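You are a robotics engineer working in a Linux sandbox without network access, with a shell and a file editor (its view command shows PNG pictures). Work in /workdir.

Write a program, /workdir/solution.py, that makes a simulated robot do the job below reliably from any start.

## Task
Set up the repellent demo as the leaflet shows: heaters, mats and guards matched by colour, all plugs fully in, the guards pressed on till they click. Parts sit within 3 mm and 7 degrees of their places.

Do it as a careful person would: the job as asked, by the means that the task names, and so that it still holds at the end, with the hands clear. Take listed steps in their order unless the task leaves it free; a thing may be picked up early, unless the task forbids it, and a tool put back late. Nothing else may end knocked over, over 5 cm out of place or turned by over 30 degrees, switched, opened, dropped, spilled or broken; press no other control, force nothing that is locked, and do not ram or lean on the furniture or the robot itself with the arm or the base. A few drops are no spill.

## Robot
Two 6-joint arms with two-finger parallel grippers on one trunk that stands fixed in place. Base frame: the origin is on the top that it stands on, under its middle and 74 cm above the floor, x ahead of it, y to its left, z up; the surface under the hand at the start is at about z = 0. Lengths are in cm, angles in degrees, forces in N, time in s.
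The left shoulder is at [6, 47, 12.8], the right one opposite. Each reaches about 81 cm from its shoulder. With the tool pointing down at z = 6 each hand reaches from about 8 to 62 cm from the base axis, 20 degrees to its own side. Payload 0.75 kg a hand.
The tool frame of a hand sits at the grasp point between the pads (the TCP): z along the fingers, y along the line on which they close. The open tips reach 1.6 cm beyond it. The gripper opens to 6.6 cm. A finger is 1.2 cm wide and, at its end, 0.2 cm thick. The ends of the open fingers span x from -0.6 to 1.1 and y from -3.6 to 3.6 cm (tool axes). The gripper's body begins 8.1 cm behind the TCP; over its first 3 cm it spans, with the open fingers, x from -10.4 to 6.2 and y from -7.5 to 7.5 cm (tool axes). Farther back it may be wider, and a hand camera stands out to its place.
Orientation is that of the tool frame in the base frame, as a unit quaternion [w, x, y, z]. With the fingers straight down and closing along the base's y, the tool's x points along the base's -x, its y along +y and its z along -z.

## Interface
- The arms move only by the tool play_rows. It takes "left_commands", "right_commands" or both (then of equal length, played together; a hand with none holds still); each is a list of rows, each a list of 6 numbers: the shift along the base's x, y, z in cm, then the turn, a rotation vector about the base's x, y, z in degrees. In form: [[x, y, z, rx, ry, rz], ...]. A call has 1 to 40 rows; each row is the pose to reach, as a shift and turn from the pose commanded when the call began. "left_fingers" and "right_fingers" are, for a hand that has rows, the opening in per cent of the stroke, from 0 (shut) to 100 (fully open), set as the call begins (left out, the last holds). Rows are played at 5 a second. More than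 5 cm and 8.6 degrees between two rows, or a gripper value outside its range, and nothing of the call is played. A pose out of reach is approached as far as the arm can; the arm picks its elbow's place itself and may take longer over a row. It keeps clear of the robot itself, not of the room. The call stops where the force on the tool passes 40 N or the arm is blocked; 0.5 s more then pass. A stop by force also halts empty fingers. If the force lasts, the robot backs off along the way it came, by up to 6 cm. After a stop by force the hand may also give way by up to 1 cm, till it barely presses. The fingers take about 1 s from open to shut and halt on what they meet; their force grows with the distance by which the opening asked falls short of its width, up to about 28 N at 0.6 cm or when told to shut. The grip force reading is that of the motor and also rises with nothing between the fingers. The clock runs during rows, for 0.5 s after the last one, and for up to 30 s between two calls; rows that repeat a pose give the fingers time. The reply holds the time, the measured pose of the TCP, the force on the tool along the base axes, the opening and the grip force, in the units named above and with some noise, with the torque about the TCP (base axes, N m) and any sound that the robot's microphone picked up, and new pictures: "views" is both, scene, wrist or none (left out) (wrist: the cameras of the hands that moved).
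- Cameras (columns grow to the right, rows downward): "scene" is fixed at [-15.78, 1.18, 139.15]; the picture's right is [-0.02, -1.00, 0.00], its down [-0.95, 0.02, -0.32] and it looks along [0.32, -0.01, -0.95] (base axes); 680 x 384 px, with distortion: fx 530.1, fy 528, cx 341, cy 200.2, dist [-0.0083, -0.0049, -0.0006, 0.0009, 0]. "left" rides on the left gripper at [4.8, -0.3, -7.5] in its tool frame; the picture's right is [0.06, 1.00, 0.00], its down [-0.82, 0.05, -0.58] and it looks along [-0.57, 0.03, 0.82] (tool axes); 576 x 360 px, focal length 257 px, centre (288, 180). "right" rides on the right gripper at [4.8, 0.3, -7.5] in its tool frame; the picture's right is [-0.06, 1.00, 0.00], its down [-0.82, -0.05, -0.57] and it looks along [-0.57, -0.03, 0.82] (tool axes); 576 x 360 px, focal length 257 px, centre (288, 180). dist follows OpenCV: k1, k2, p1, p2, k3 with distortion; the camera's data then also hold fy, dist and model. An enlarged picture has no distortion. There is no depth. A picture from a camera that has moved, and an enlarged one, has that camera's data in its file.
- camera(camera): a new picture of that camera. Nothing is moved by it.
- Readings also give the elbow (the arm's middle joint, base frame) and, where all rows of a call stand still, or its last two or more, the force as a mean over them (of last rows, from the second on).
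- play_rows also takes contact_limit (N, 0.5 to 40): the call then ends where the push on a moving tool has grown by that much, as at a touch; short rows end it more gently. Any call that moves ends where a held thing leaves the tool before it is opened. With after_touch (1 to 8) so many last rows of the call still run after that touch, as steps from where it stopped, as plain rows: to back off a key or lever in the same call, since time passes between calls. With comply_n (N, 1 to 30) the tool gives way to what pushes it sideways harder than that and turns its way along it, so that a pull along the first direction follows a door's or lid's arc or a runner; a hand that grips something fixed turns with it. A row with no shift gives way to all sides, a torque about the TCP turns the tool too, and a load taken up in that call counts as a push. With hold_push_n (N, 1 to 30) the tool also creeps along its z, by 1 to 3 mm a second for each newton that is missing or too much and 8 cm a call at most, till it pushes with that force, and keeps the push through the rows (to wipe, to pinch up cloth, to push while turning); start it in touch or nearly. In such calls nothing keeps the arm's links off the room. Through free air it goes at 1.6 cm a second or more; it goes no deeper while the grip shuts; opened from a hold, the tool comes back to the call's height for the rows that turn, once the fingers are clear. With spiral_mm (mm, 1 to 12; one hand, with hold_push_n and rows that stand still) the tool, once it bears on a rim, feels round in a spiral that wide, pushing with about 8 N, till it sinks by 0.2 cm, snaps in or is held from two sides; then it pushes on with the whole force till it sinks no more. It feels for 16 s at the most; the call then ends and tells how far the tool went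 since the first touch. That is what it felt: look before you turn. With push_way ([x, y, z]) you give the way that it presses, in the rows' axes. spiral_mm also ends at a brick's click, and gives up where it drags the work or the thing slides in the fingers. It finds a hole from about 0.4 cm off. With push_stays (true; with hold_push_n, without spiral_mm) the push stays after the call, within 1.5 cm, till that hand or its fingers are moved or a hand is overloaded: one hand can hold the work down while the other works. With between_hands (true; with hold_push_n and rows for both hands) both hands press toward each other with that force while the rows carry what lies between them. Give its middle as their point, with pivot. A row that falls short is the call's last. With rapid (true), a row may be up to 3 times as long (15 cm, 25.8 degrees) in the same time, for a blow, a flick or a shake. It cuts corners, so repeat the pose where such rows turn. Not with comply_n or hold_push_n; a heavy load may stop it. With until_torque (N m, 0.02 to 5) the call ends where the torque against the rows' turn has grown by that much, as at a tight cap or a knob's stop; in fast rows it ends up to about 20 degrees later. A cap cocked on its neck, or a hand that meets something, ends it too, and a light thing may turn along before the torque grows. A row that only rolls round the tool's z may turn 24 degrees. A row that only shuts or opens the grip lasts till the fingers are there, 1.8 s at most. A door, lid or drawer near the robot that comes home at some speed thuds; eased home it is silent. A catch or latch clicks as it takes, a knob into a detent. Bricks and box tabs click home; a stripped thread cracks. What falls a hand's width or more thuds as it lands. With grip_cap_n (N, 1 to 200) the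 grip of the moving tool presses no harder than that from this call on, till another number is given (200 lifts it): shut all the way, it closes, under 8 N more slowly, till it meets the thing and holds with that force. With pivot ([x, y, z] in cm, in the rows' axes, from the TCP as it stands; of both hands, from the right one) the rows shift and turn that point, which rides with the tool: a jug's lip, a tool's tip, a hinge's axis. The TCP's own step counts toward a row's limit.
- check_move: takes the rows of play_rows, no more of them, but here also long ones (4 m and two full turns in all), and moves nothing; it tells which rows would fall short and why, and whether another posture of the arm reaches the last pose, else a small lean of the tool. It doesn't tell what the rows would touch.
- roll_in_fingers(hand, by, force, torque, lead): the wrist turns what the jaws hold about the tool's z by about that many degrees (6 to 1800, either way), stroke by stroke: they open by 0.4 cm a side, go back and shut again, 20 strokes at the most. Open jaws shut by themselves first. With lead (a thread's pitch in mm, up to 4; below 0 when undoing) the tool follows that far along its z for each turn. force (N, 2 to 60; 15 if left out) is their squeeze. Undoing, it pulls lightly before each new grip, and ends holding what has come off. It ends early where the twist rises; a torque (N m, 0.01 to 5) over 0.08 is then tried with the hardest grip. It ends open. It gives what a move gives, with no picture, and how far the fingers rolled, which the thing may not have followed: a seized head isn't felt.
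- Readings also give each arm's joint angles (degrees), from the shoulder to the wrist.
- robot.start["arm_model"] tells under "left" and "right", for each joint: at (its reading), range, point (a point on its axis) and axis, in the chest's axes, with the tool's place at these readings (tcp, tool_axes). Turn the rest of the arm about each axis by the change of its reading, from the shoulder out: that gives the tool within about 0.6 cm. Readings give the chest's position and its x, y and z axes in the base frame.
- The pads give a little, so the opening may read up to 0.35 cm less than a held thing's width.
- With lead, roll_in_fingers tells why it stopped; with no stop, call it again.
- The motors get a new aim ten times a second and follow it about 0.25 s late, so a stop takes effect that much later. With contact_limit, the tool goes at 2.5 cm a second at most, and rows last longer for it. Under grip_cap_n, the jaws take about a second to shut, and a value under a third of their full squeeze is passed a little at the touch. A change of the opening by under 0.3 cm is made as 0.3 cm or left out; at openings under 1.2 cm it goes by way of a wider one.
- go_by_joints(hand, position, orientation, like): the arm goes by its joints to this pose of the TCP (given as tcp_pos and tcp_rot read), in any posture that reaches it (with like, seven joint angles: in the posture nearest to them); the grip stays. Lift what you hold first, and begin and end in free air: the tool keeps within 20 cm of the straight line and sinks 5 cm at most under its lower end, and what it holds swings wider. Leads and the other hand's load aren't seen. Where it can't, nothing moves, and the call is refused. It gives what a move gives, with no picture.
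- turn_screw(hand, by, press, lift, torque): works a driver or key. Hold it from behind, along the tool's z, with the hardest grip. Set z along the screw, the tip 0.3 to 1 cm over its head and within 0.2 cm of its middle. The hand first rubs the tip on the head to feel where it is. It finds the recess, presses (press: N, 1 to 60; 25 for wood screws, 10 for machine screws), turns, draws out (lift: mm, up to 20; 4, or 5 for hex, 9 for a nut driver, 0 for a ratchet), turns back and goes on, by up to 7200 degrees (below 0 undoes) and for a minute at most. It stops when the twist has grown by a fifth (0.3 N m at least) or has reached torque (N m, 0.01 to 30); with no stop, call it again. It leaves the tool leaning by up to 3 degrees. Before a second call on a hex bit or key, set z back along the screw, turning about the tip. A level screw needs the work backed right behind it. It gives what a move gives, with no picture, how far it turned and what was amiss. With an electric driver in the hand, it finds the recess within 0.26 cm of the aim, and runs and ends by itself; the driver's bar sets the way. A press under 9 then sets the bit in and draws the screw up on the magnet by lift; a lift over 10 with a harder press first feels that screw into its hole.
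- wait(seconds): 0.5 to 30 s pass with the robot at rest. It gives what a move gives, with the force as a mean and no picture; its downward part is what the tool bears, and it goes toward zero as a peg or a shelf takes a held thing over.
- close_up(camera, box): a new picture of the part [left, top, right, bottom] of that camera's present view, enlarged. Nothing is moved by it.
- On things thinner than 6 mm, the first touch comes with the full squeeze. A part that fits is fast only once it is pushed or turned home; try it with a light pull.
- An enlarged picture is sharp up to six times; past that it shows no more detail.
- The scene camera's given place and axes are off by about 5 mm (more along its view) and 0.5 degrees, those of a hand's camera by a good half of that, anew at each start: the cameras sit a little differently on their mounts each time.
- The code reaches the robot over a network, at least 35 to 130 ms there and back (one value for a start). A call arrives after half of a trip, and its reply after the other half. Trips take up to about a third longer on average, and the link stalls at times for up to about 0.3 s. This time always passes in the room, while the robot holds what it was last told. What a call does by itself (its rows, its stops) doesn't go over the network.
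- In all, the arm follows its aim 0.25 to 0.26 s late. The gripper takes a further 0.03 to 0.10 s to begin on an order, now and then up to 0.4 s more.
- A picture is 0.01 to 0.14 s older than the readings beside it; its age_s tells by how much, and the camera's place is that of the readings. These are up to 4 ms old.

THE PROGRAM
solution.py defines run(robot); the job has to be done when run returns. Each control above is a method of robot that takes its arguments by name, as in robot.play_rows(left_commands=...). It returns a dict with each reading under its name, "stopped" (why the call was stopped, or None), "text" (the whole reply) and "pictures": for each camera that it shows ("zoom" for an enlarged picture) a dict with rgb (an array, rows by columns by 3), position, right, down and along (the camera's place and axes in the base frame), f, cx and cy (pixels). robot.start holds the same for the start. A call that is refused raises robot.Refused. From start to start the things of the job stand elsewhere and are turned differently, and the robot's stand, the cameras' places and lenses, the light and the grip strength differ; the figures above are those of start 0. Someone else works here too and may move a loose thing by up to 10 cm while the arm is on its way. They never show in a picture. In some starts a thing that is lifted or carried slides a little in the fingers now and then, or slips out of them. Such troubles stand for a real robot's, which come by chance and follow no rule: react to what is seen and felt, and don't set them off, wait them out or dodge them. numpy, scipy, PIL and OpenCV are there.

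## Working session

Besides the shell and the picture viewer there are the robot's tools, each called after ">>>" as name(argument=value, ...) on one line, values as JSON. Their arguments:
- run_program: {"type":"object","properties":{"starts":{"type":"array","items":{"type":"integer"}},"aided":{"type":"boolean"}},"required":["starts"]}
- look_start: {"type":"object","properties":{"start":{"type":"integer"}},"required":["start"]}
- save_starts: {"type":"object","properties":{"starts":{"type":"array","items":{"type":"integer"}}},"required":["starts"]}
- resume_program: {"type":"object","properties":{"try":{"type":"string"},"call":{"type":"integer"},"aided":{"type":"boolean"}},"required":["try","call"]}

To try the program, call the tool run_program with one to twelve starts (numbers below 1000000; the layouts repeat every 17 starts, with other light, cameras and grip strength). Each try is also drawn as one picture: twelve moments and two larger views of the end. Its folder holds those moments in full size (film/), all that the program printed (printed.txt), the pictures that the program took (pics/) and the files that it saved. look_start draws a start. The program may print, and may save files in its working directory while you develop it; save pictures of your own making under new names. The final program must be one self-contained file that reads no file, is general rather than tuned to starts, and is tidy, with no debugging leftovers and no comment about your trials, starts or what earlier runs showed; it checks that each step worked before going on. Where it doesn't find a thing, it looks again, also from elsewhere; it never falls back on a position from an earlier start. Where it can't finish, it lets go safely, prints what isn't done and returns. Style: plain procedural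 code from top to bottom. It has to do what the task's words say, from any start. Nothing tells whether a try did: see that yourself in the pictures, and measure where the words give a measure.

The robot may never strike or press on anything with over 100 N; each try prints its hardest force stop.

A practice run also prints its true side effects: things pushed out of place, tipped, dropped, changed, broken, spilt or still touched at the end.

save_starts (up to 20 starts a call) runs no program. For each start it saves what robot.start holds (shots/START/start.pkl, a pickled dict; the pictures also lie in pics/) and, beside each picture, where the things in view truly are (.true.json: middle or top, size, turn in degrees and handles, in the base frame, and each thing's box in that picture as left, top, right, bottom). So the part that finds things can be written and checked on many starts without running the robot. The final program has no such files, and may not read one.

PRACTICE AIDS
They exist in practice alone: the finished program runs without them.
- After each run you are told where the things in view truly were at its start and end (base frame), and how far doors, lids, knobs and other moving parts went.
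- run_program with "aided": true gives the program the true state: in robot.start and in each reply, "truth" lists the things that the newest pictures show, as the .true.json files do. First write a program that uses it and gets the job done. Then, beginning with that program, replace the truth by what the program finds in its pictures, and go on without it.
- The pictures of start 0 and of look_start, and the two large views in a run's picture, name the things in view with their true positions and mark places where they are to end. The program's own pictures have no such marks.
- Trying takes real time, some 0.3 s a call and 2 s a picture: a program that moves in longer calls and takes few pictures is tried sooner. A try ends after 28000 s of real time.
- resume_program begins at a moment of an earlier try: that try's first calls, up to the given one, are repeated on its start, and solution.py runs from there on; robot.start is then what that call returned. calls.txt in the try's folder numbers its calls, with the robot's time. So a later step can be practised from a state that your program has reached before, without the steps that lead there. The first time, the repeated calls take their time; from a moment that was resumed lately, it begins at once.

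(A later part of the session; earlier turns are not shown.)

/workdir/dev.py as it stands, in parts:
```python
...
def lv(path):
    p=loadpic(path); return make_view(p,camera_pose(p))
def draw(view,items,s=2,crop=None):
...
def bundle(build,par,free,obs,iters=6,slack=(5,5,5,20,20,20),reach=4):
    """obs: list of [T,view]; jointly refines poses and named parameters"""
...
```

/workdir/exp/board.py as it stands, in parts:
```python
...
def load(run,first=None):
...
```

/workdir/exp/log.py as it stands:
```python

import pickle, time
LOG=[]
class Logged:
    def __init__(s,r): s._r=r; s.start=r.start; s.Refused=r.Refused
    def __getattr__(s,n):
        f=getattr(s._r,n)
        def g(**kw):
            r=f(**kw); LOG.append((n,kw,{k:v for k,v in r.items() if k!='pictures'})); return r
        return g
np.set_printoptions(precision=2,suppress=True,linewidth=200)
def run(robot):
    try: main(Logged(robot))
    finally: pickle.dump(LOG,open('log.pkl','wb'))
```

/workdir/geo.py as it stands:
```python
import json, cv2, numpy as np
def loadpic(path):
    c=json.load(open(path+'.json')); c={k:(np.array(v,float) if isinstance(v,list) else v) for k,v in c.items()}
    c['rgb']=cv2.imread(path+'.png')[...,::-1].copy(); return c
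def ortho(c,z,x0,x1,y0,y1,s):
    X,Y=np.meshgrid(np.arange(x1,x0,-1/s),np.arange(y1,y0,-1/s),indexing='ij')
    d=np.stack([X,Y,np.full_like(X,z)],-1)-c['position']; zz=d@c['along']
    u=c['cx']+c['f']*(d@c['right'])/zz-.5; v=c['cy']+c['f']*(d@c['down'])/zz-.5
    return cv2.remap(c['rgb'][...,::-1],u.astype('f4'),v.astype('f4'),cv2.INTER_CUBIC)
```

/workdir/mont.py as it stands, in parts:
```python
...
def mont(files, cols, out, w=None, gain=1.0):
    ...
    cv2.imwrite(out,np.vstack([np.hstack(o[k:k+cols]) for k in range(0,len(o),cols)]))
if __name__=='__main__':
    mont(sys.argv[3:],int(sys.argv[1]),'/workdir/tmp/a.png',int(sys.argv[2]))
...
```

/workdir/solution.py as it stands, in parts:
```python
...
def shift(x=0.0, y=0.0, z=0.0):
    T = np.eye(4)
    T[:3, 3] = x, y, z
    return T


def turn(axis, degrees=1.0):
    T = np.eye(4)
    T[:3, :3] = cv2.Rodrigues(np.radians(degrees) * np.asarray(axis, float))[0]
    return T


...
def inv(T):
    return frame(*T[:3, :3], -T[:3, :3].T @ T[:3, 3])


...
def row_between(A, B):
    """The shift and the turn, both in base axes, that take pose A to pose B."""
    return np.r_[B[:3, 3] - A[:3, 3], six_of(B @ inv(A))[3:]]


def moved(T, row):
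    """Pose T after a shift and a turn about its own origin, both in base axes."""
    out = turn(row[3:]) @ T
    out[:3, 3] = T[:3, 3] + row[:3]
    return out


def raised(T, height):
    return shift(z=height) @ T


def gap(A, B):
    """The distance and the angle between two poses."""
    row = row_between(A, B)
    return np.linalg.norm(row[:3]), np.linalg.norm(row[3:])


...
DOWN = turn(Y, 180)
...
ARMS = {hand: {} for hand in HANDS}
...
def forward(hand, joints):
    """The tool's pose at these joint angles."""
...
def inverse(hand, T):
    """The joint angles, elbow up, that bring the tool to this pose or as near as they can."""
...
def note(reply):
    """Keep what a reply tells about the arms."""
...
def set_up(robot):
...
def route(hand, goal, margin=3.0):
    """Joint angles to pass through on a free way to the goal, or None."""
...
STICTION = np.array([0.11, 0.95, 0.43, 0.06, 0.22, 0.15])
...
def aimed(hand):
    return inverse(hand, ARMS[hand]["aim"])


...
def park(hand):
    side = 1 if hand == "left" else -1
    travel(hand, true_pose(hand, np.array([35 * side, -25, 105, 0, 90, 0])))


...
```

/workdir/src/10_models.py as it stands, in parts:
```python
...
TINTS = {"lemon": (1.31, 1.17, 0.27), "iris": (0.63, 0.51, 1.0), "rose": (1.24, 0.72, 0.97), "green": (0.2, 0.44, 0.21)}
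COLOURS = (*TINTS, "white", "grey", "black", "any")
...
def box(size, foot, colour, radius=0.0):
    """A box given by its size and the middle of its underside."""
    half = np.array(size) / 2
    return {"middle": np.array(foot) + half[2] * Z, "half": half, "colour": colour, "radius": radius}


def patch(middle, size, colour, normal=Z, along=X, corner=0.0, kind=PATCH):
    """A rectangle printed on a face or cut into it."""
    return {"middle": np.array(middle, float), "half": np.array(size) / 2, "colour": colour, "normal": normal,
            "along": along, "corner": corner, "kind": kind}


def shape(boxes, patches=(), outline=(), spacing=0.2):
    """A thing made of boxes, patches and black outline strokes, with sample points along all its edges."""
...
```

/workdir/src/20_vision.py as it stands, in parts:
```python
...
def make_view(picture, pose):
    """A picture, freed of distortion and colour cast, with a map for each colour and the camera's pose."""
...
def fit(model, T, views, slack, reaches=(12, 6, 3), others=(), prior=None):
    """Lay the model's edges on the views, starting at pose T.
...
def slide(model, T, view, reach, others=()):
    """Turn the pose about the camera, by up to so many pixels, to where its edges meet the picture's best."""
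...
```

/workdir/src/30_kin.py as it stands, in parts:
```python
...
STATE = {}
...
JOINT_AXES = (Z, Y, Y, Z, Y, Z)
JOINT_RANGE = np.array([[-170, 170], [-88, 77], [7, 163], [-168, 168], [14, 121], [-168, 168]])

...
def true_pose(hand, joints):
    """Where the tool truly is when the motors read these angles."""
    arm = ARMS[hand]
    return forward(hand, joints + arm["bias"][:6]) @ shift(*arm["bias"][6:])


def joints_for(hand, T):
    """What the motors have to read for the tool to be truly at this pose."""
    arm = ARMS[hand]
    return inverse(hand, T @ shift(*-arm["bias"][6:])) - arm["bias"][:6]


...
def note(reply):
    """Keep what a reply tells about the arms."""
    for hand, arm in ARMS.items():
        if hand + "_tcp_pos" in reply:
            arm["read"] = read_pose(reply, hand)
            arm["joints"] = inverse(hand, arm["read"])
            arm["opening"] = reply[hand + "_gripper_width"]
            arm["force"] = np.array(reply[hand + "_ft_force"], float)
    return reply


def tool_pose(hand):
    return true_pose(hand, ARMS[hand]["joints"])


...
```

View /workdir/tmp/a.png

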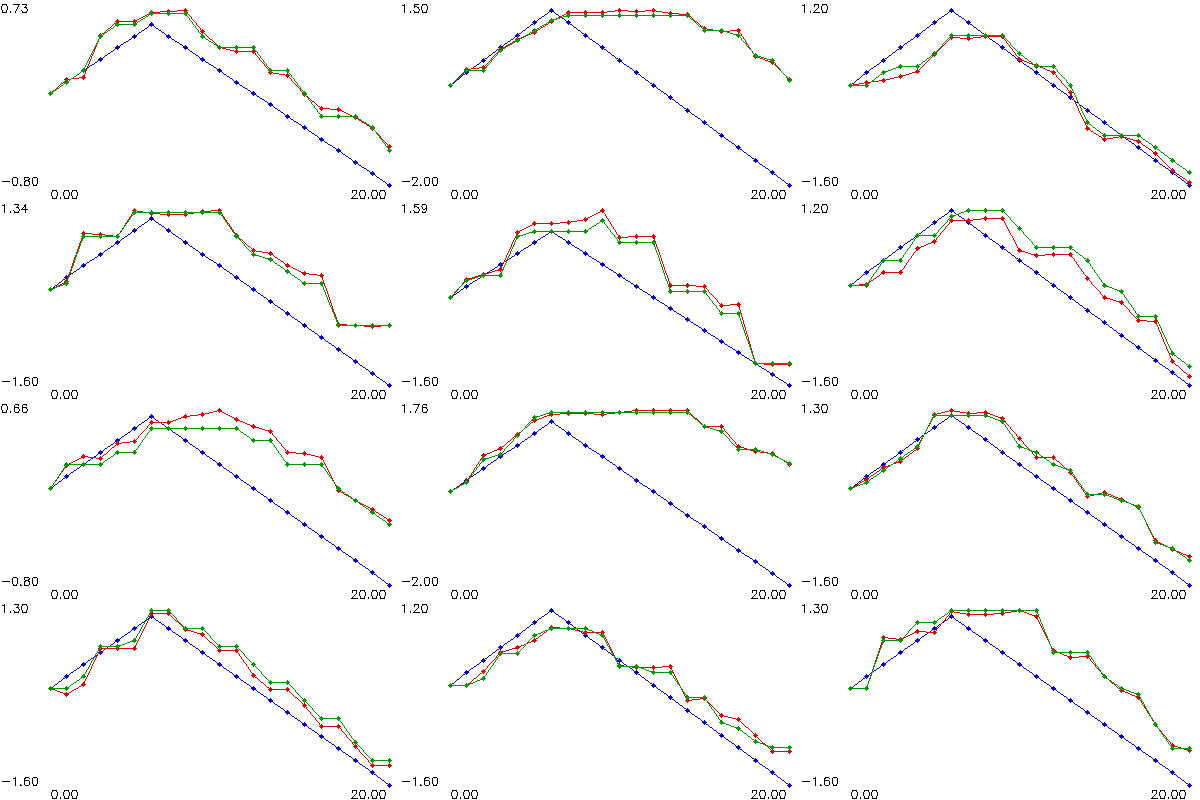

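```bash
cd /workdir && cat > exp/e7.py <<'E'
def main(robot):
    set_up(robot); park('right'); arm=ARMS['left']
    def go(rows,**kw):
        r=note(robot.play_rows(left_commands=[list(map(float,x)) for x in rows],**kw)); arm['aim']=moved(arm['aim'],np.array(rows[-1],float)); return r
    T=shift(32,6,20)@turn(X,-35)@turn(Z,-90)@DOWN
    q=inverse('left',T); go([row_between(arm['aim'],forward('left',x)) for x in np.linspace(aimed('left'),q,25)[1:]])
    def series(tag,rows,n,**kw):
        go([[0,0,-2.5,0,0,0]]*2); rec=[]; A=arm['read']
        for k in range(n): r=go(rows,**kw); rec.append(row_between(A,arm['read']))
        rec=np.array(rec); print(tag,r['stopped']); print(rec[:,:5].T)
        go([row_between(arm['aim'],raised(T,0))*s for s in (.5,1,1)])
    for st in (.001,.02,.06,.2): series('down %g'%st,[[0,0,-st,0,0,0]],12)
    series('3 rows',[[0,0,-.07*k,0,0,0] for k in (1,2,3)],10)
    series('limit',[[0,0,-.2,0,0,0]],10,contact_limit=30)
    series('comply',[[0,0,-.2,0,0,0]],10,comply_n=20)
    for k in range(3):
        go([[0,0,-2.5,0,0,0]]*2); A=arm['read']; rec=[]
        for j in range(3):
            r=note(robot.play_rows(left_commands=[[0]*6],hold_push_n=2,push_way=[0,0,-1])); rec.append(row_between(A,arm['read']))
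            if arm['read'][2,3]<13: break
        print('push',np.array(rec)[:,:5].T,r['text'].split('\n')[-1][:300]); arm['aim']=arm['read']
        go([row_between(arm['aim'],T)*s for s in (.25,.5,.75,1,1)])
E
cat src/*.py exp/e7.py exp/log.py > solution.py
```

```text
(no output)
```

>>> run_program(starts=[5])

```text
start 5: the program ran to its end; ended at 105 s after 109 calls; force stops 0; side effects: none; picture: runs/010_start5/film.png
truly, at the start (base frame, cm): lemon repellent mat middle [40.3, -40.3, 3.3], turned -85.0 degrees; iris repellent mat middle [39.3, -29.4, 3.3], turned -85.0 degrees; rose repellent mat middle [39.8, -34.9, 3.3], turned -85.0 degrees; scent card middle [46.1, -34.3, 6.7], turned -85.0 degrees; lemon heater middle [16.0, 23.2, 2.2], turned -91.0 degrees; lemon guard middle [10.2, -21.4, 0.9], turned -47.0 degrees; iris heater middle [44.8, 18.3, 2.2], turned -149.0 degrees; iris guard middle [19.6, -31.4, 0.9], turned -180.0 degrees; rose heater middle [27.5, 34.5, 3.7], turned -90.0 degrees; rose guard middle [19.4, -6.6, 0.9], turned -32.0 degrees; plug holder middle [32.0, 30.0, 1.2], turned -90.0 degrees; leaflet middle [65.2, 3.4, 13.3], turned -104.0 degrees; mat holder middle [42.6, -34.6, 1.3], turned -85.0 degrees
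truly, at the end (base frame, cm): lemon repellent mat middle [40.3, -40.3, 3.3], turned -85.0 degrees; iris repellent mat middle [39.3, -29.4, 3.3], turned -85.0 degrees; rose repellent mat middle [39.8, -34.9, 3.3], turned -85.0 degrees; scent card middle [46.1, -34.3, 6.7], turned -85.0 degrees; lemon heater middle [16.0, 23.2, 2.2], turned -91.0 degrees; lemon guard middle [10.2, -21.4, 0.9], turned -47.0 degrees; iris heater middle [44.8, 18.3, 2.2], turned -149.0 degrees; iris guard middle [19.6, -31.4, 0.9], turned -180.0 degrees; rose heater middle [27.5, 34.5, 3.7], turned -90.0 degrees; rose guard middle [19.4, -6.6, 0.9], turned -32.0 degrees; socket cover middle [47.0, 40.4, 1.8], turned -112.0 degrees; plug holder middle [32.0, 30.0, 1.2], turned -90.0 degrees; leaflet middle [65.2, 3.4, 13.3], turned -104.0 degrees; mat holder middle [42.6, -34.6, 1.3], turned -85.0 degrees
0.02 -0.04 -0.05 -0.05 -0.08 -0.1  -0.12 -0.14 -0.17 -0.17]
 [ 0.    0.    0.    0.    0.   -0.   -0.   -0.   -0.1  -0.08 -0.08 -0.08]
 [ 0.    0.    0.    0.    0.   -0.05 -0.05 -0.05  0.   -0.13 -0.13 -0.13]]
down 0.06 None
[[ 0.    0.    0.04  0.04  0.04  0.06  0.06  0.08  0.11  0.1   0.1   0.12]
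 [-0.02 -0.02 -0.04 -0.04 -0.09 -0.12 -0.11 -0.13 -0.11 -0.1  -0.1  -0.06]
 [-0.03 -0.04 -0.03 -0.05 -0.03 -0.03 -0.05 -0.08 -0.1  -0.16 -0.2  -0.32]
 [-0.18 -0.18 -0.26 -0.26 -0.33 -0.44 -0.44 -0.52 -0.44 -0.44 -0.44 -0.41]
 [-0.18 -0.18 -0.1  -0.1  -0.33 -0.43 -0.43 -0.56 -0.43 -0.43 -0.43 -0.41]]
down 0.2 None
[[-0.01  0.01  0.04  0.08  0.12  0.13  0.08  0.07  0.07  0.07  0.1   0.11]
 [-0.03 -0.06  0.   -0.01 -0.04  0.    0.06  0.05  0.05  0.06  0.02  0.02]
 [ 0.   -0.07 -0.17 -0.21 -0.44 -0.69 -0.95 -1.03 -1.25 -1.37 -1.7  -1.81]
 [-0.06 -0.24 -0.34 -0.34 -0.34 -0.41 -0.31 -0.31 -0.41 -0.41 -0.31 -0.41]
 [-0.15 -0.38 -0.33 -0.43 -0.48 -0.51 -0.41 -0.41 -0.35 -0.35 -0.41 -0.35]]
3 rows None
[[ 0.    0.01 -0.01 -0.01 -0.03 -0.02  0.01 -0.03 -0.06 -0.07]
 [ 0.02  0.03  0.04  0.02  0.01  0.    0.01  0.03  0.03  0.03]
 [-0.25 -0.34 -0.48 -0.57 -0.61 -0.75 -0.89 -1.14 -1.27 -1.48]
 [ 0.1   0.03 -0.15 -0.23 -0.23 -0.39 -0.39 -0.41 -0.59 -0.59]
 [-0.21 -0.29 -0.31 -0.39 -0.44 -0.59 -0.59 -0.56 -0.59 -0.59]]
limit None
[[ 0.03 -0.01 -0.03 -0.03 -0.03  0.   -0.1  -0.11 -0.08 -0.12]
 [ 0.   -0.01  0.02 -0.01  0.01 -0.01  0.08  0.04  0.07  0.06]
 [-0.12 -0.22 -0.33 -0.39 -0.5  -0.62 -0.95 -1.07 -1.2  -1.34]
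 [-0.15 -0.26 -0.26 -0.34 -0.41 -0.49 -0.41 -0.59 -0.69 -0.69]
 [-0.15 -0.26 -0.26 -0.38 -0.46 -0.54 -0.41 -0.69 -0.53 -0.53]]
comply None
[[ 0.04 -0.01  0.01  0.02  0.02  0.01 -0.01  0.    0.01 -0.04]
 [ 0.    0.05  0.03  0.01  0.02  0.04  0.05  0.04  0.01  0.07]
 [-0.05 -0.27 -0.35 -0.46 -0.54 -0.67 -0.83 -1.06 -1.27 -1.45]
 [-0.1  -0.18 -0.26 -0.36 -0.36 -0.41 -0.54 -0.54 -0.54 -0.41]
 [-0.05 -0.02 -0.26 -0.36 -0.36 -0.41 -0.49 -0.49 -0.49 -0.41]]
push [[ 0.01  0.   -0.01]
 [ 0.02  0.04  0.06]
 [-0.09 -0.13 -0.18]
 [ 0.   -0.15 -0.15]
 [ 0.   -0.15 -0.15]] chest axes: [[1.0, 0.0, 0.0], [0.0, 1.0, 0.0], [0.0, 0.0, 1.0]]
push [[-0.02 -0.03 -0.07]
 [ 0.01  0.03  0.04]
 [-0.08 -0.13 -0.24]
 [-0.26 -0.18 -0.26]
 [ 0.   -0.02  0.  ]] chest axes: [[1.0, 0.0, 0.0], [0.0, 1.0, 0.0], [0.0, 0.0, 1.0]]
push [[-0.05 -0.06 -0.02]
 [ 0.05  0.05  0.02]
 [-0.15 -0.17 -0.16]
 [ 0.08  0.08  0.08]
 [ 0.08  0.08  0.03]] chest axes: [[1.0, 0.0, 0.0], [0.0, 1.0, 0.0], [0.0, 0.0, 1.0]]
```

```bash
cd /workdir && head -c 1500 $(ls -d runs/*_start5 | tail -1)/printed.txt
```

```text
down 0.001 None
[[-0.02 -0.03 -0.04 -0.05 -0.03 -0.04 -0.04 -0.05 -0.06 -0.06 -0.07 -0.09]
 [ 0.    0.    0.    0.   -0.02 -0.01 -0.01  0.02  0.02  0.02  0.02  0.02]
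 [-0.03 -0.06 -0.09 -0.11 -0.14 -0.17 -0.19 -0.2  -0.21 -0.23 -0.25 -0.27]
 [ 0.    0.08  0.08  0.1   0.1   0.1   0.18  0.18  0.18  0.18  0.18  0.18]
 [ 0.05  0.13  0.13  0.1   0.1   0.1   0.18  0.18  0.18  0.18  0.18  0.18]]
down 0.02 None
[[-0.01 -0.01  0.01  0.    0.   -0.02 -0.02 -0.03 -0.01  0.01  0.01 -0.01]
 [-0.01 -0.02 -0.04 -0.04 -0.05 -0.08 -0.07 -0.06 -0.06 -0.07 -0.06 -0.05]
 [-0.01 -0.02 -0.02 -0.04 -0.05 -0.05 -0.08 -0.1  -0.12 -0.14 -0.17 -0.17]
 [ 0.    0.    0.    0.    0.   -0.   -0.   -0.   -0.1  -0.08 -0.08 -0.08]
 [ 0.    0.    0.    0.    0.   -0.05 -0.05 -0.05  0.   -0.13 -0.13 -0.13]]
down 0.06 None
[[ 0.    0.    0.04  0.04  0.04  0.06  0.06  0.08  0.11  0.1   0.1   0.12]
 [-0.02 -0.02 -0.04 -0.04 -0.09 -0.12 -0.11 -0.13 -0.11 -0.1  -0.1  -0.06]
 [-0.03 -0.04 -0.03 -0.05 -0.03 -0.03 -0.05 -0.08 -0.1  -0.16 -0.2  -0.32]
 [-0.18 -0.18 -0.26 -0.26 -0.33 -0.44 -0.44 -0.52 -0.44 -0.44 -0.44 -0.41]
 [-0.18 -0.18 -0.1  -0.1  -0.33 -0.43 -0.43 -0.56 -0.43 -0.43 -0.43 -0.41]]
down 0.2 None
[[-0.01  0.01  0.04  0.08  0.12  0.13  0.08  0.07  0.07  0.07  0.1   0.11]
 [-0.03 -0.06  0.   -0.01 -0.04  0.    0.06  0.05  0.05  0.06  0.02  0.02]
 [ 0.   -0.07 -0.17 -0.21 -0.44 -0.69 -0.95 -1.03 -1.25 -1.37 -1.7  -1.81]
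 [-0.06 -0.24 -0.34 -0.34 -0.34 -0.41 -0.31 -0.31 -0.41 -0.41 -0.31 -0.41]
 [-0.15 -0.3
```

```bash
cd /workdir && cat > src/35_move.py <<'E'

# ---------------------------------------------------------------- moving

class Trouble(Exception):
    """A step did not go as planned."""


def play(hand, poses, opening=None, **options):
    """Command the tool through a list of poses, given as the motors would read them."""
    arm = ARMS[hand]
    if opening is not None:
        options[hand + "_fingers"] = float(np.clip(100 * opening / 6.6, 0, 100))
    options[hand + "_commands"] = [row_between(arm["aim"], T).tolist() for T in poses]
    reply = STATE["robot"].play_rows(**options)
    arm["drag"] = arm["drag"] + inverse(hand, poses[-1]) - aimed(hand)
    note(reply)
    if "out of reach" in reply["text"]:
        reply["stopped"] = "out of reach"
    arm["aim"] = arm["read"] if reply["stopped"] or "hold_push_n" in options else poses[-1]
    return reply


def aimed(hand):
    return inverse(hand, ARMS[hand]["aim"])


def rest(hand):
    """In free air, the arm is commanded to where it is, but for the lag of its joints in their friction."""
    arm = ARMS[hand]
    arm["aim"] = forward(hand, arm["joints"] + arm["drag"])


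def follow(hand, path, pace=1.0, **options):
    """Go through a list of joint angles in free air, in rows that are short enough."""
    here, rows, lead = aimed(hand), [], ARMS[hand]["drag"]
    for before, joints in zip([ARMS[hand]["joints"]] + path, path):
        lead = np.clip(lead + joints - before, -STICTION, STICTION)
        goal = joints + lead
        poses = [forward(hand, q) for q in np.linspace(here, goal, 7)]
        length, twist = 6 * np.max([gap(a, b) for a, b in zip(poses, poses[1:])], axis=0)
        count = int(max(length / 3.2, twist / 6.5, np.abs(goal - here).max() / 9) / pace) + 1
        rows += [forward(hand, q) for q in np.linspace(here, goal, count + 1)[1:]]
        here = goal
    for first in range(0, len(rows), 40):
        reply = play(hand, rows[first:first + 40], **options)
        if reply["stopped"]:
            raise Trouble(f"the {hand} arm was stopped: {reply['stopped']}")
    ARMS[hand]["drag"] = lead
    rest(hand)
    return reply


def travel(hand, goal, pace=1.0, **options):
    """Take the tool to a pose, round whatever is in the way."""
    way = route(hand, goal) or route(hand, goal, 1.5)
    if way is None:
        raise Trouble(f"the {hand} arm has no free way")
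    return follow(hand, way, pace, **options)


def park(hand):
    side = 1 if hand == "left" else -1
    travel(hand, true_pose(hand, np.array([35 * side, -25, 105, 0, 90, 0])))


def glide(hand, goal, pace=0.5, **options):
    """Take the tool to a pose in a straight line."""
    start = tool_pose(hand)
    row = row_between(start, goal)
    count = int(max(np.linalg.norm(row[:3]) / 1.5, np.linalg.norm(row[3:]) / 5)) + 1
    return follow(hand, [joints_for(hand, moved(start, row * k / count)) for k in range(1, count + 1)], pace, **options)


def nudge(hand, row, point, lead=0.0, **options):
    """Add a small shift and turn of a point of the tool to the command, and a share of the joints' friction."""
    arm = ARMS[hand]
    goal = moved(tool_pose(hand) @ shift(*point), row) @ shift(*-np.array(point))
    step = joints_for(hand, goal) - arm["joints"]
    step += lead * np.clip(np.abs(step) / (0.5 * STICTION), 0, 1) * (np.sign(step) * STICTION - arm["drag"])
    start = aimed(hand)
    count = 1 + int(max(np.array(gap(arm["aim"], forward(hand, start + step))) / [0.7, 2]))
    reply = play(hand, [forward(hand, q) for q in np.linspace(start, start + step, count + 1)[1:]], **options)
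    if reply["stopped"]:
        raise Trouble(f"the {hand} arm was stopped: {reply['stopped']}")
    return reply


def miss_at(hand, goal, point):
    """How far a point of the tool, and the tool's turn, are from where the goal has them."""
    return row_between(tool_pose(hand) @ shift(*point), goal @ shift(*point))


def set_fingers(hand, opening, **options):
    return play(hand, [ARMS[hand]["aim"]] * 3, opening, **options)
E
python3 - <<'E'
s=open('/workdir/src/30_kin.py').read()
s=s.replace('''            arm["joints"] = inverse(hand, arm["read"])
''','''            joints = inverse(hand, arm["read"])
            arm["drag"] = np.clip(arm["drag"] - joints + arm.get("joints", joints), -STICTION, STICTION)
            arm["joints"] = joints
''')
s=s.replace("[7, 163]","[26, 163]").replace('''JOINT_RANGE =''','''STICTION = np.array([0.2, 1.1, 0.45, 0.25, 0.25, 0.25])
JOINT_RANGE =''')
open('/workdir/src/30_kin.py','w').write(s)
E
cat > exp/e8.py <<'E'
def main(robot):
    set_up(robot); park('right'); arm=ARMS['left']; rng=np.random.default_rng(0); res={}
    for k in range(24):
        gain,rg,lead=[(.8,.3,0),(.7,.3,.4),(1.2,.3,0),(.6,.15,.25)][k%4]
        base=[shift(32,6,14)@turn(X,-35)@turn(Z,-90)@DOWN,shift(30,16,14)@DOWN,shift(25,30,14)@turn(Y,-40)@DOWN][k//4%3]
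        T=shift(*rng.normal(0,1,3))@base; pt=np.array(inv(T)[:3,:3]@[0,0,-4.])
        travel('left',raised(T,5)); glide('left',raised(T,1.6)); rec=[miss_at('left',T,pt)]
        for j in range(14):
            m=rec[-1]; nudge('left',np.r_[gain*m[:2],-.12,rg*m[3:]],pt,lead); rec.append(miss_at('left',T,pt))
        res.setdefault(k%4,[]).append(rec)
    for k,r in res.items():
        r=np.array(r); print(k,'lat',np.sqrt((r[:,:,:2]**2).sum(2).mean(0)),'\n  rot',np.sqrt((r[:,:,3:]**2).sum(2).mean(0))[::2],'z',r[:,[0,-1],2].T.ravel())
E
cat src/*.py exp/e8.py exp/log.py > solution.py
cat > tmp/t.py <<'E'
from dev import *
ims=[]
for run in ('runs/008_start5','runs/008_start2'):
    S,tr,b=pickle.load(open(run+'/shots.pkl','rb'))
    for k,(tag,h,v) in enumerate(S):
        im=np.clip(v['rgb'][...,::-1].astype('f4')*150,0,255).astype('u1'); cv2.putText(im,'%s %d %s'%(run[-1],k,tag),(3,20),0,.7,(0,255,255),2); ims.append(im)
print(len(ims)); mont(ims[:40],6,'tmp/a.png',320); mont(ims[40:],6,'tmp/b.png',320)
E
./py tmp/t.py
```

```text
44
```

>>> run_program(starts=[5])

```text
start 5: the program ran to its end; ended at 350 s after 385 calls; force stops 0; side effects: none; picture: runs/011_start5/film.png
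truly, at the start (base frame, cm): lemon repellent mat middle [40.3, -40.3, 3.3], turned -85.0 degrees; iris repellent mat middle [39.3, -29.4, 3.3], turned -85.0 degrees; rose repellent mat middle [39.8, -34.9, 3.3], turned -85.0 degrees; scent card middle [46.1, -34.3, 6.7], turned -85.0 degrees; lemon heater middle [16.0, 23.2, 2.2], turned -91.0 degrees; lemon guard middle [10.2, -21.4, 0.9], turned -47.0 degrees; iris heater middle [44.8, 18.3, 2.2], turned -149.0 degrees; iris guard middle [19.6, -31.4, 0.9], turned -180.0 degrees; rose heater middle [27.5, 34.5, 3.7], turned -90.0 degrees; rose guard middle [19.4, -6.6, 0.9], turned -32.0 degrees; plug holder middle [32.0, 30.0, 1.2], turned -90.0 degrees; leaflet middle [65.2, 3.4, 13.3], turned -104.0 degrees; mat holder middle [42.6, -34.6, 1.3], turned -85.0 degrees
truly, at the end (base frame, cm): lemon repellent mat middle [40.3, -40.3, 3.3], turned -85.0 degrees; iris repellent mat middle [39.3, -29.4, 3.3], turned -85.0 degrees; rose repellent mat middle [39.8, -34.9, 3.3], turned -85.0 degrees; scent card middle [46.1, -34.3, 6.7], turned -85.0 degrees; lemon heater middle [16.0, 23.2, 2.2], turned -91.0 degrees; lemon guard middle [10.2, -21.4, 0.9], turned -47.0 degrees; iris heater middle [44.8, 18.3, 2.2], turned -149.0 degrees; iris guard middle [19.6, -31.4, 0.9], turned -180.0 degrees; rose heater middle [27.5, 34.5, 3.7], turned -90.0 degrees; rose guard middle [19.4, -6.6, 0.9], turned -32.0 degrees; socket cover middle [47.0, 40.4, 1.8], turned -112.0 degrees; plug holder middle [32.0, 30.0, 1.2], turned -90.0 degrees; mat holder middle [42.6, -34.6, 1.3], turned -85.0 degrees
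0 lat [0.12 0.07 0.08 0.13 0.12 0.06 0.09 0.09 0.12 0.07 0.04 0.09 0.09 0.1  0.1 ] 
  rot [0.73 0.64 0.49 0.35 0.27 0.25 0.21 0.26] z [-1.7  -2.17 -1.34 -1.52 -1.62 -1.36  0.33 -0.62  0.33  0.19  0.19  0.21]
1 lat [0.21 0.14 0.12 0.07 0.09 0.1  0.06 0.07 0.06 0.06 0.04 0.05 0.06 0.06 0.07] 
  rot [0.69 0.71 0.51 0.36 0.33 0.28 0.38 0.36] z [-1.61 -1.29 -1.46 -1.66 -1.76 -1.21  0.35  1.16  0.51  0.19 -0.27  0.56]
2 lat [0.21 0.18 0.1  0.1  0.13 0.16 0.12 0.06 0.11 0.08 0.07 0.07 0.06 0.13 0.12] 
  rot [0.91 0.54 0.31 0.47 0.25 0.21 0.3  0.25] z [-2.13 -1.94 -1.29 -2.05 -2.35 -1.26 -0.24 -0.16  0.47 -0.04 -0.32  0.5 ]
3 lat [0.17 0.17 0.14 0.09 0.11 0.13 0.12 0.12 0.07 0.07 0.07 0.07 0.08 0.05 0.06] 
  rot [0.74 0.7  0.59 0.46 0.4  0.39 0.3  0.26] z [-1.87 -1.65 -1.29 -2.35 -1.42 -1.23 -0.4   0.43  0.56 -0.11 -0.09  0.6 ]
```

View /workdir/tmp/a.png

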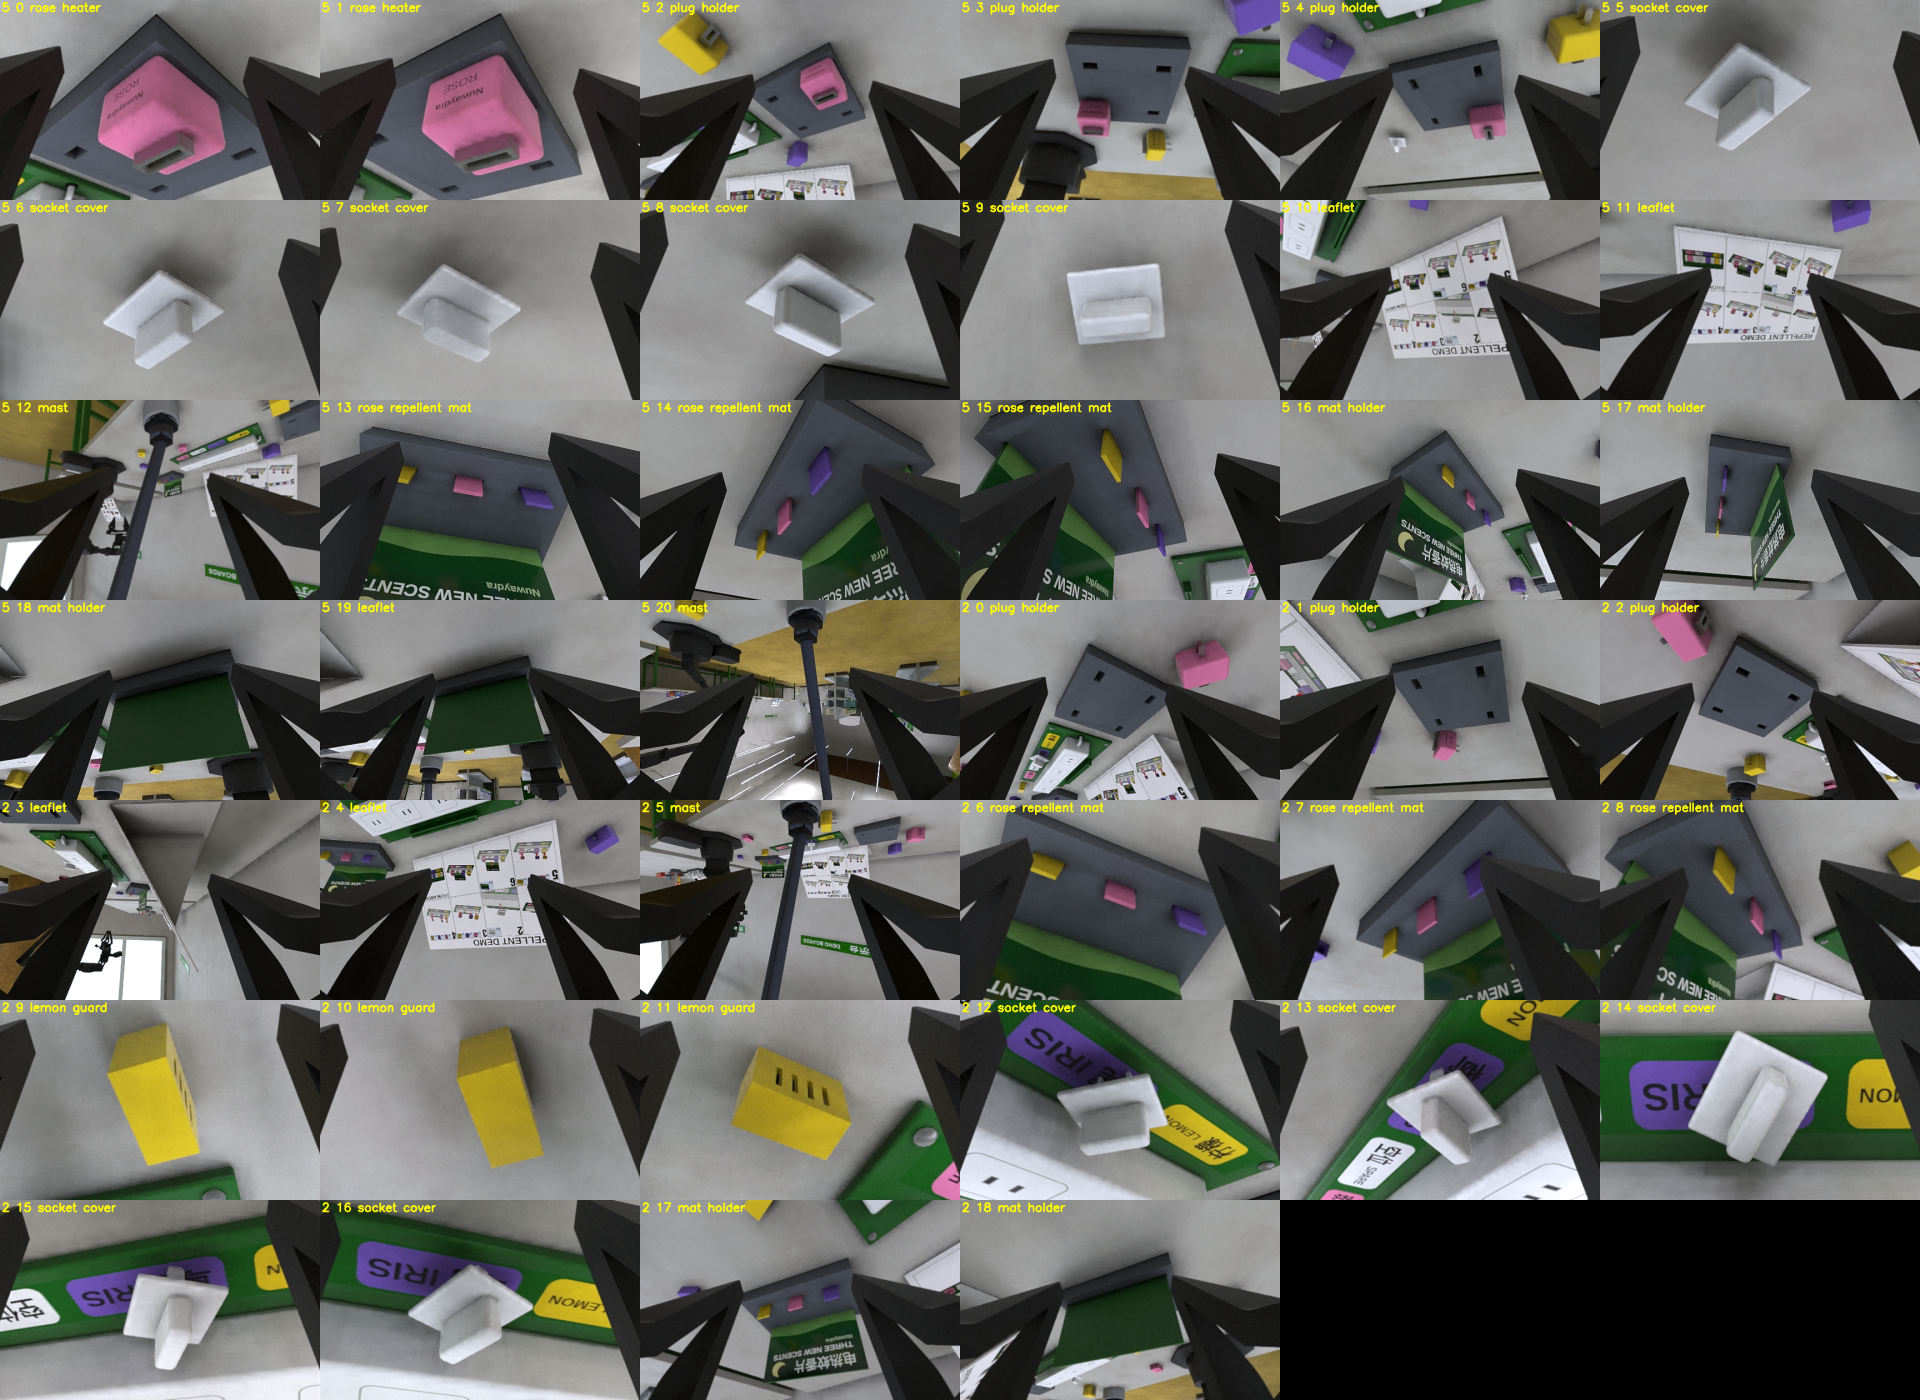

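```bash
cd /workdir
cat >> dev.py <<'E'
def reload_view(v):
    w=make_view(dict(rgb=np.clip(v['rgb'].astype('f4')*120,0,255),f=v['focal'][0],cx=v['centre'][0]+.5,cy=v['centre'][1]+.5),v['pose']); w['blind']=v['blind']; w['tool']=v.get('tool'); return w
def shots(run):
    S,tr,b=pickle.load(open(run+'/shots.pkl','rb')); return [(t,reload_view(v)) for t,h,v in S],tr,b
E
cat > tmp/t.py <<'E'
from dev import *
A,_,_=shots('runs/008_start5'); B,_,_=shots('runs/008_start2')
c=lambda v,x0,y0,x1,y1,s=3:draw(v,[],s)[y0*s:y1*s,x0*s:x1*s]
mont([c(A[1][1],170,90,430,330),c(B[12][1],150,100,410,340),c(A[2][1],40,0,200,148,5),c(A[13][1],200,100,330,220,6)],2,'tmp/a.png',700)
E
./py tmp/t.py
```

```text
(no output)
```

View /workdir/tmp/a.png

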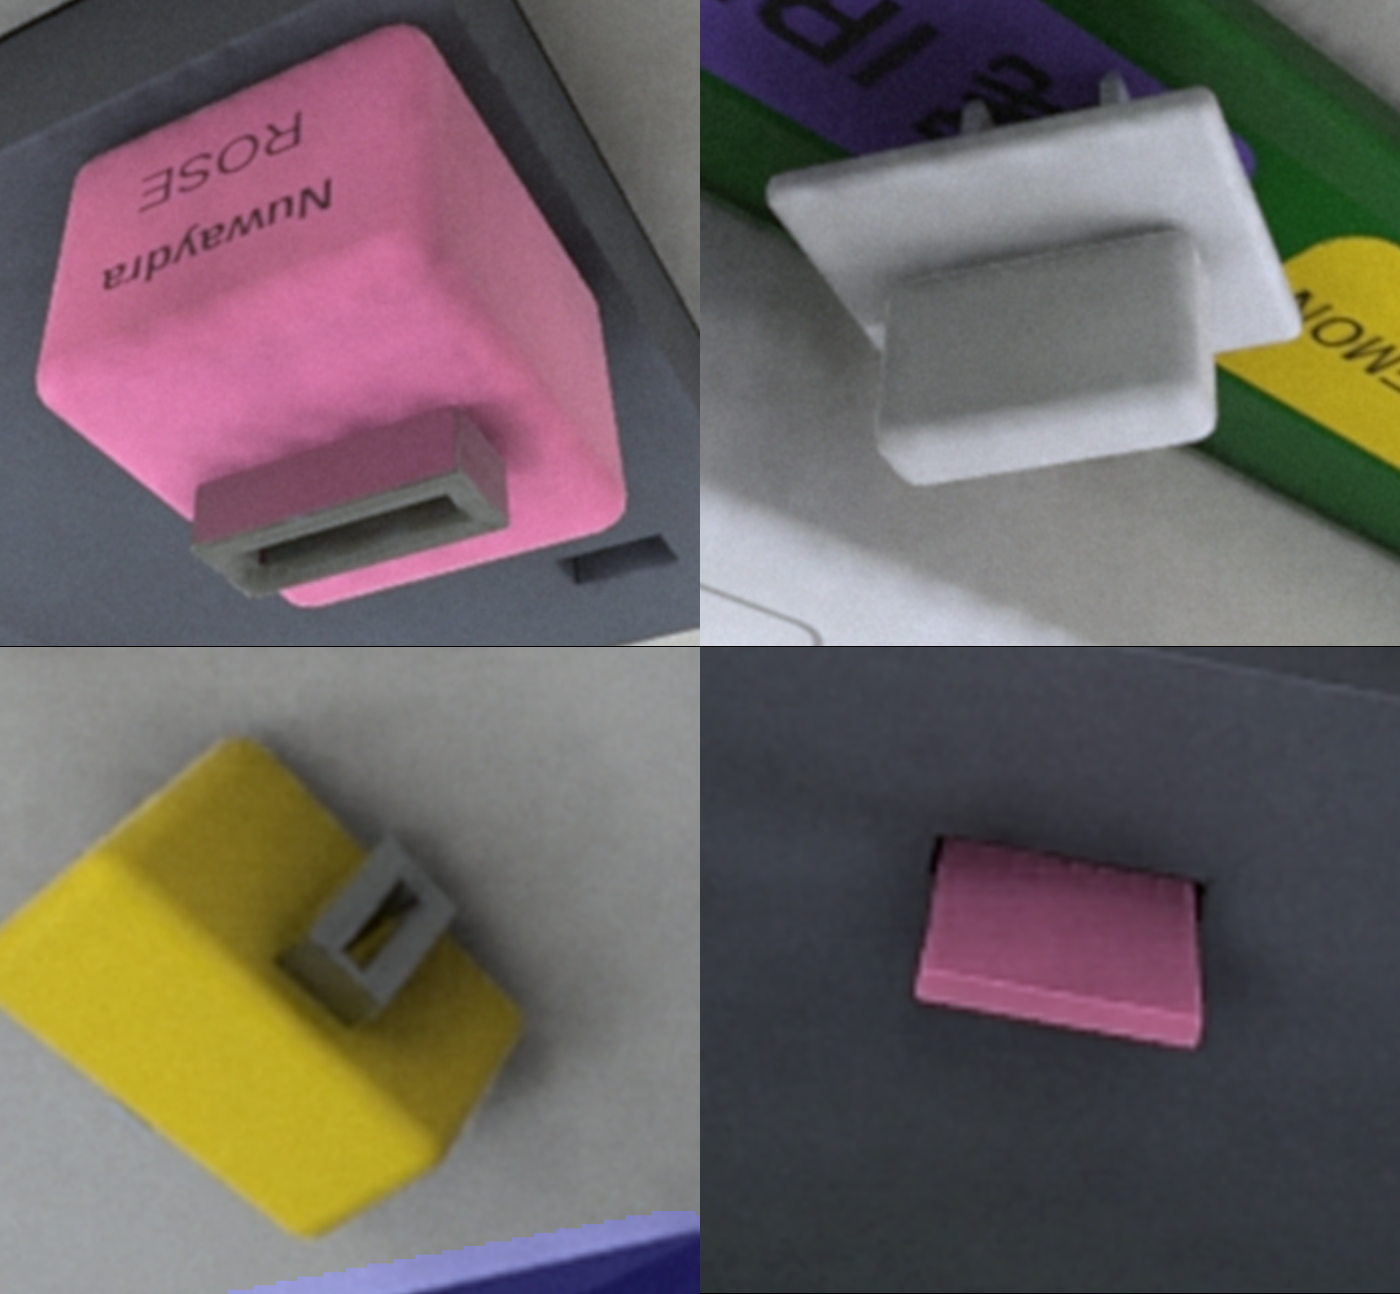

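```bash
cd /workdir && cat > exp/parts.py <<'E'
from dev import *
A,trA,_=shots('runs/008_start5'); B,trB,_=shots('runs/008_start2')
tr0={t['name']:t for t in json.load(open('shots/0/pics/000_scene.true.json'))['things']}
def old(n): 
    v=lv('runs/003_start0/pics/%03d_zoom'%n); return v
def rests(kind,t,mid):
    c=np.array(t['centre'],float); out=[]
    if t['tilt']<20: return [shift(*c)@turn(Z,t['yaw'])@shift(z=-mid)]
    for yaw in range(0,360,10):
        out.append(shift(*c)@turn(Z,yaw)@(turn(Y,90) if kind=='heater' else turn(X,90))@shift(z=-mid))
    return out
def init(m,v,Ts,reach=70):
    R=[fit(m,slide(m,T,v,reach),[v],(2,2,2,6,6,6),(24,12,6,3)) for T in Ts]
    return max(R,key=lambda r:r['count']*r['share'])
def heater(p,c):
    top=p['bh']+p['ch']
    return shape([box((p['bw'],p['bd'],p['bh']),(0,0,0),c,p['r']),box((p['cw'],p['cd'],p['ch']),(0,0,p['bh']),'any')]+[box((p['lt'],p['lw'],1.35),(s*p['sep']/2,0,-1.35),'any') for s in(-1,1)],[patch((0,0,top),(p['sw'],p['sd']),'any')],spacing=.15)
def guard(p,c):
    P=[patch((k*p['vp'],s*p['d']/2,p['vz']),(p['vw'],p['vh']),'any',normal=s*Y) for s in(-1,1) for k in(-1.5,-.5,.5,1.5)]
    return shape([box((p['w'],p['d'],p['h']),(0,0,0),c)],P,spacing=.15)
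def cover(p,c):
    return shape([box((p['w'],p['d'],p['t']),(0,0,0),'white',p['r']),box((p['fw'],p['fd'],p['fh']),(0,0,p['t']),'white',p['fr'])]+[box((p['lt'],p['lw'],p['ll']),(s*.635,0,-p['ll']),'any') for s in(-1,1)],spacing=.15)
if __name__=='__main__':
  ims=[]
  for kind,build,par,fixed,mid,items in (
   ('heater',heater,dict(bw=4.4,bd=5.2,bh=3.4,r=.3,cw=3.1,cd=1.3,ch=.8,sw=2.3,sd=.4,lt=.15,lw=.63,sep=1.27),['bd'],1.3,
     [(A[0][1],trA,'rose heater'),(A[1][1],trA,'rose heater'),(A[2][1],trA,'lemon heater'),(A[3][1],trA,'rose heater'),(B[2][1],trB,'rose heater'),(old(19),tr0,'lemon heater'),(old(25),tr0,'lemon heater'),(old(31),tr0,'iris heater'),(old(37),tr0,'iris heater')]),
   ('guard',guard,dict(w=3.6,d=1.8,h=2.9,vp=.6,vz=1.75,vw=.2,vh=1.25),['w'],1.45,
     [(B[k][1],trB,'lemon guard') for k in(9,10,11)]+[(old(k),tr0,'lemon guard') for k in(61,67,73)]),
   ('cover',cover,dict(w=3.6,d=3.2,t=.3,r=.11,fw=2.5,fd=.8,fh=1.7,fr=.2,lt=.15,lw=.6,ll=1.5),['w','r'],.25,
     [(A[k][1],trA,'socket cover') for k in range(5,10)]+[(B[k][1],trB,'socket cover') for k in range(12,17)])):
    obs=[]
    for v,tr,n in items:
        c=n.split()[0]; k=COLOURS.index(c) if c in COLOURS else 0
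        if c in TINTS: v=dict(v); v['maps']=v['maps'].copy(); v['maps'][0]=v['maps'][k]
        r=init(build(par,'lemon'),v,rests(kind,tr[n],mid)); obs.append([r['pose'],v])
    par=bundle(lambda p:build(p,'lemon'),par,[k for k in par if k not in fixed],obs,8,reach=6)
    ims+=[draw(v,[(build(par,'lemon'),T)],3,1.15) for T,v in obs]
  mont(ims,7,'tmp/a.png',280)
E
time ./py exp/parts.py
```

```text
bw=4.414(0.014) bh=3.431(0.011) r=0.410(0.033) cw=2.957(0.023) cd=1.169(0.017) ch=0.743(0.013) sw=2.376(0.054) sd=0.399(0.019) lt=0.019(0.023) lw=0.646(0.012) sep=1.230(0.024)
share,rms [[0.86 0.87 0.9  0.89 0.81 0.93 0.86 0.94 0.85]
 [0.28 0.26 0.32 0.23 0.36 0.27 0.25 0.31 0.36]]
d=1.792(0.009) h=2.900(0.009) vp=0.602(0.002) vz=1.749(0.007) vw=0.214(0.004) vh=1.289(0.009)
share,rms [[0.58 0.78 0.87 1.   1.   1.  ]
 [0.4  0.32 0.21 0.18 0.18 0.16]]
d=3.200(0.009) t=0.312(0.015) fw=2.590(0.018) fd=0.789(0.015) fh=1.582(0.015) fr=0.166(0.030) lt=0.175(0.038) lw=0.657(0.033) ll=1.489(0.034)
share,rms [[0.67 0.32 0.9  0.72 0.86 0.85 0.9  0.99 0.92 0.92]
 [0.27 0.16 0.19 0.23 0.2  0.18 0.21 0.17 0.19 0.15]]
real	0m16.140s
user	0m28.037s
sys	0m0.469s
```

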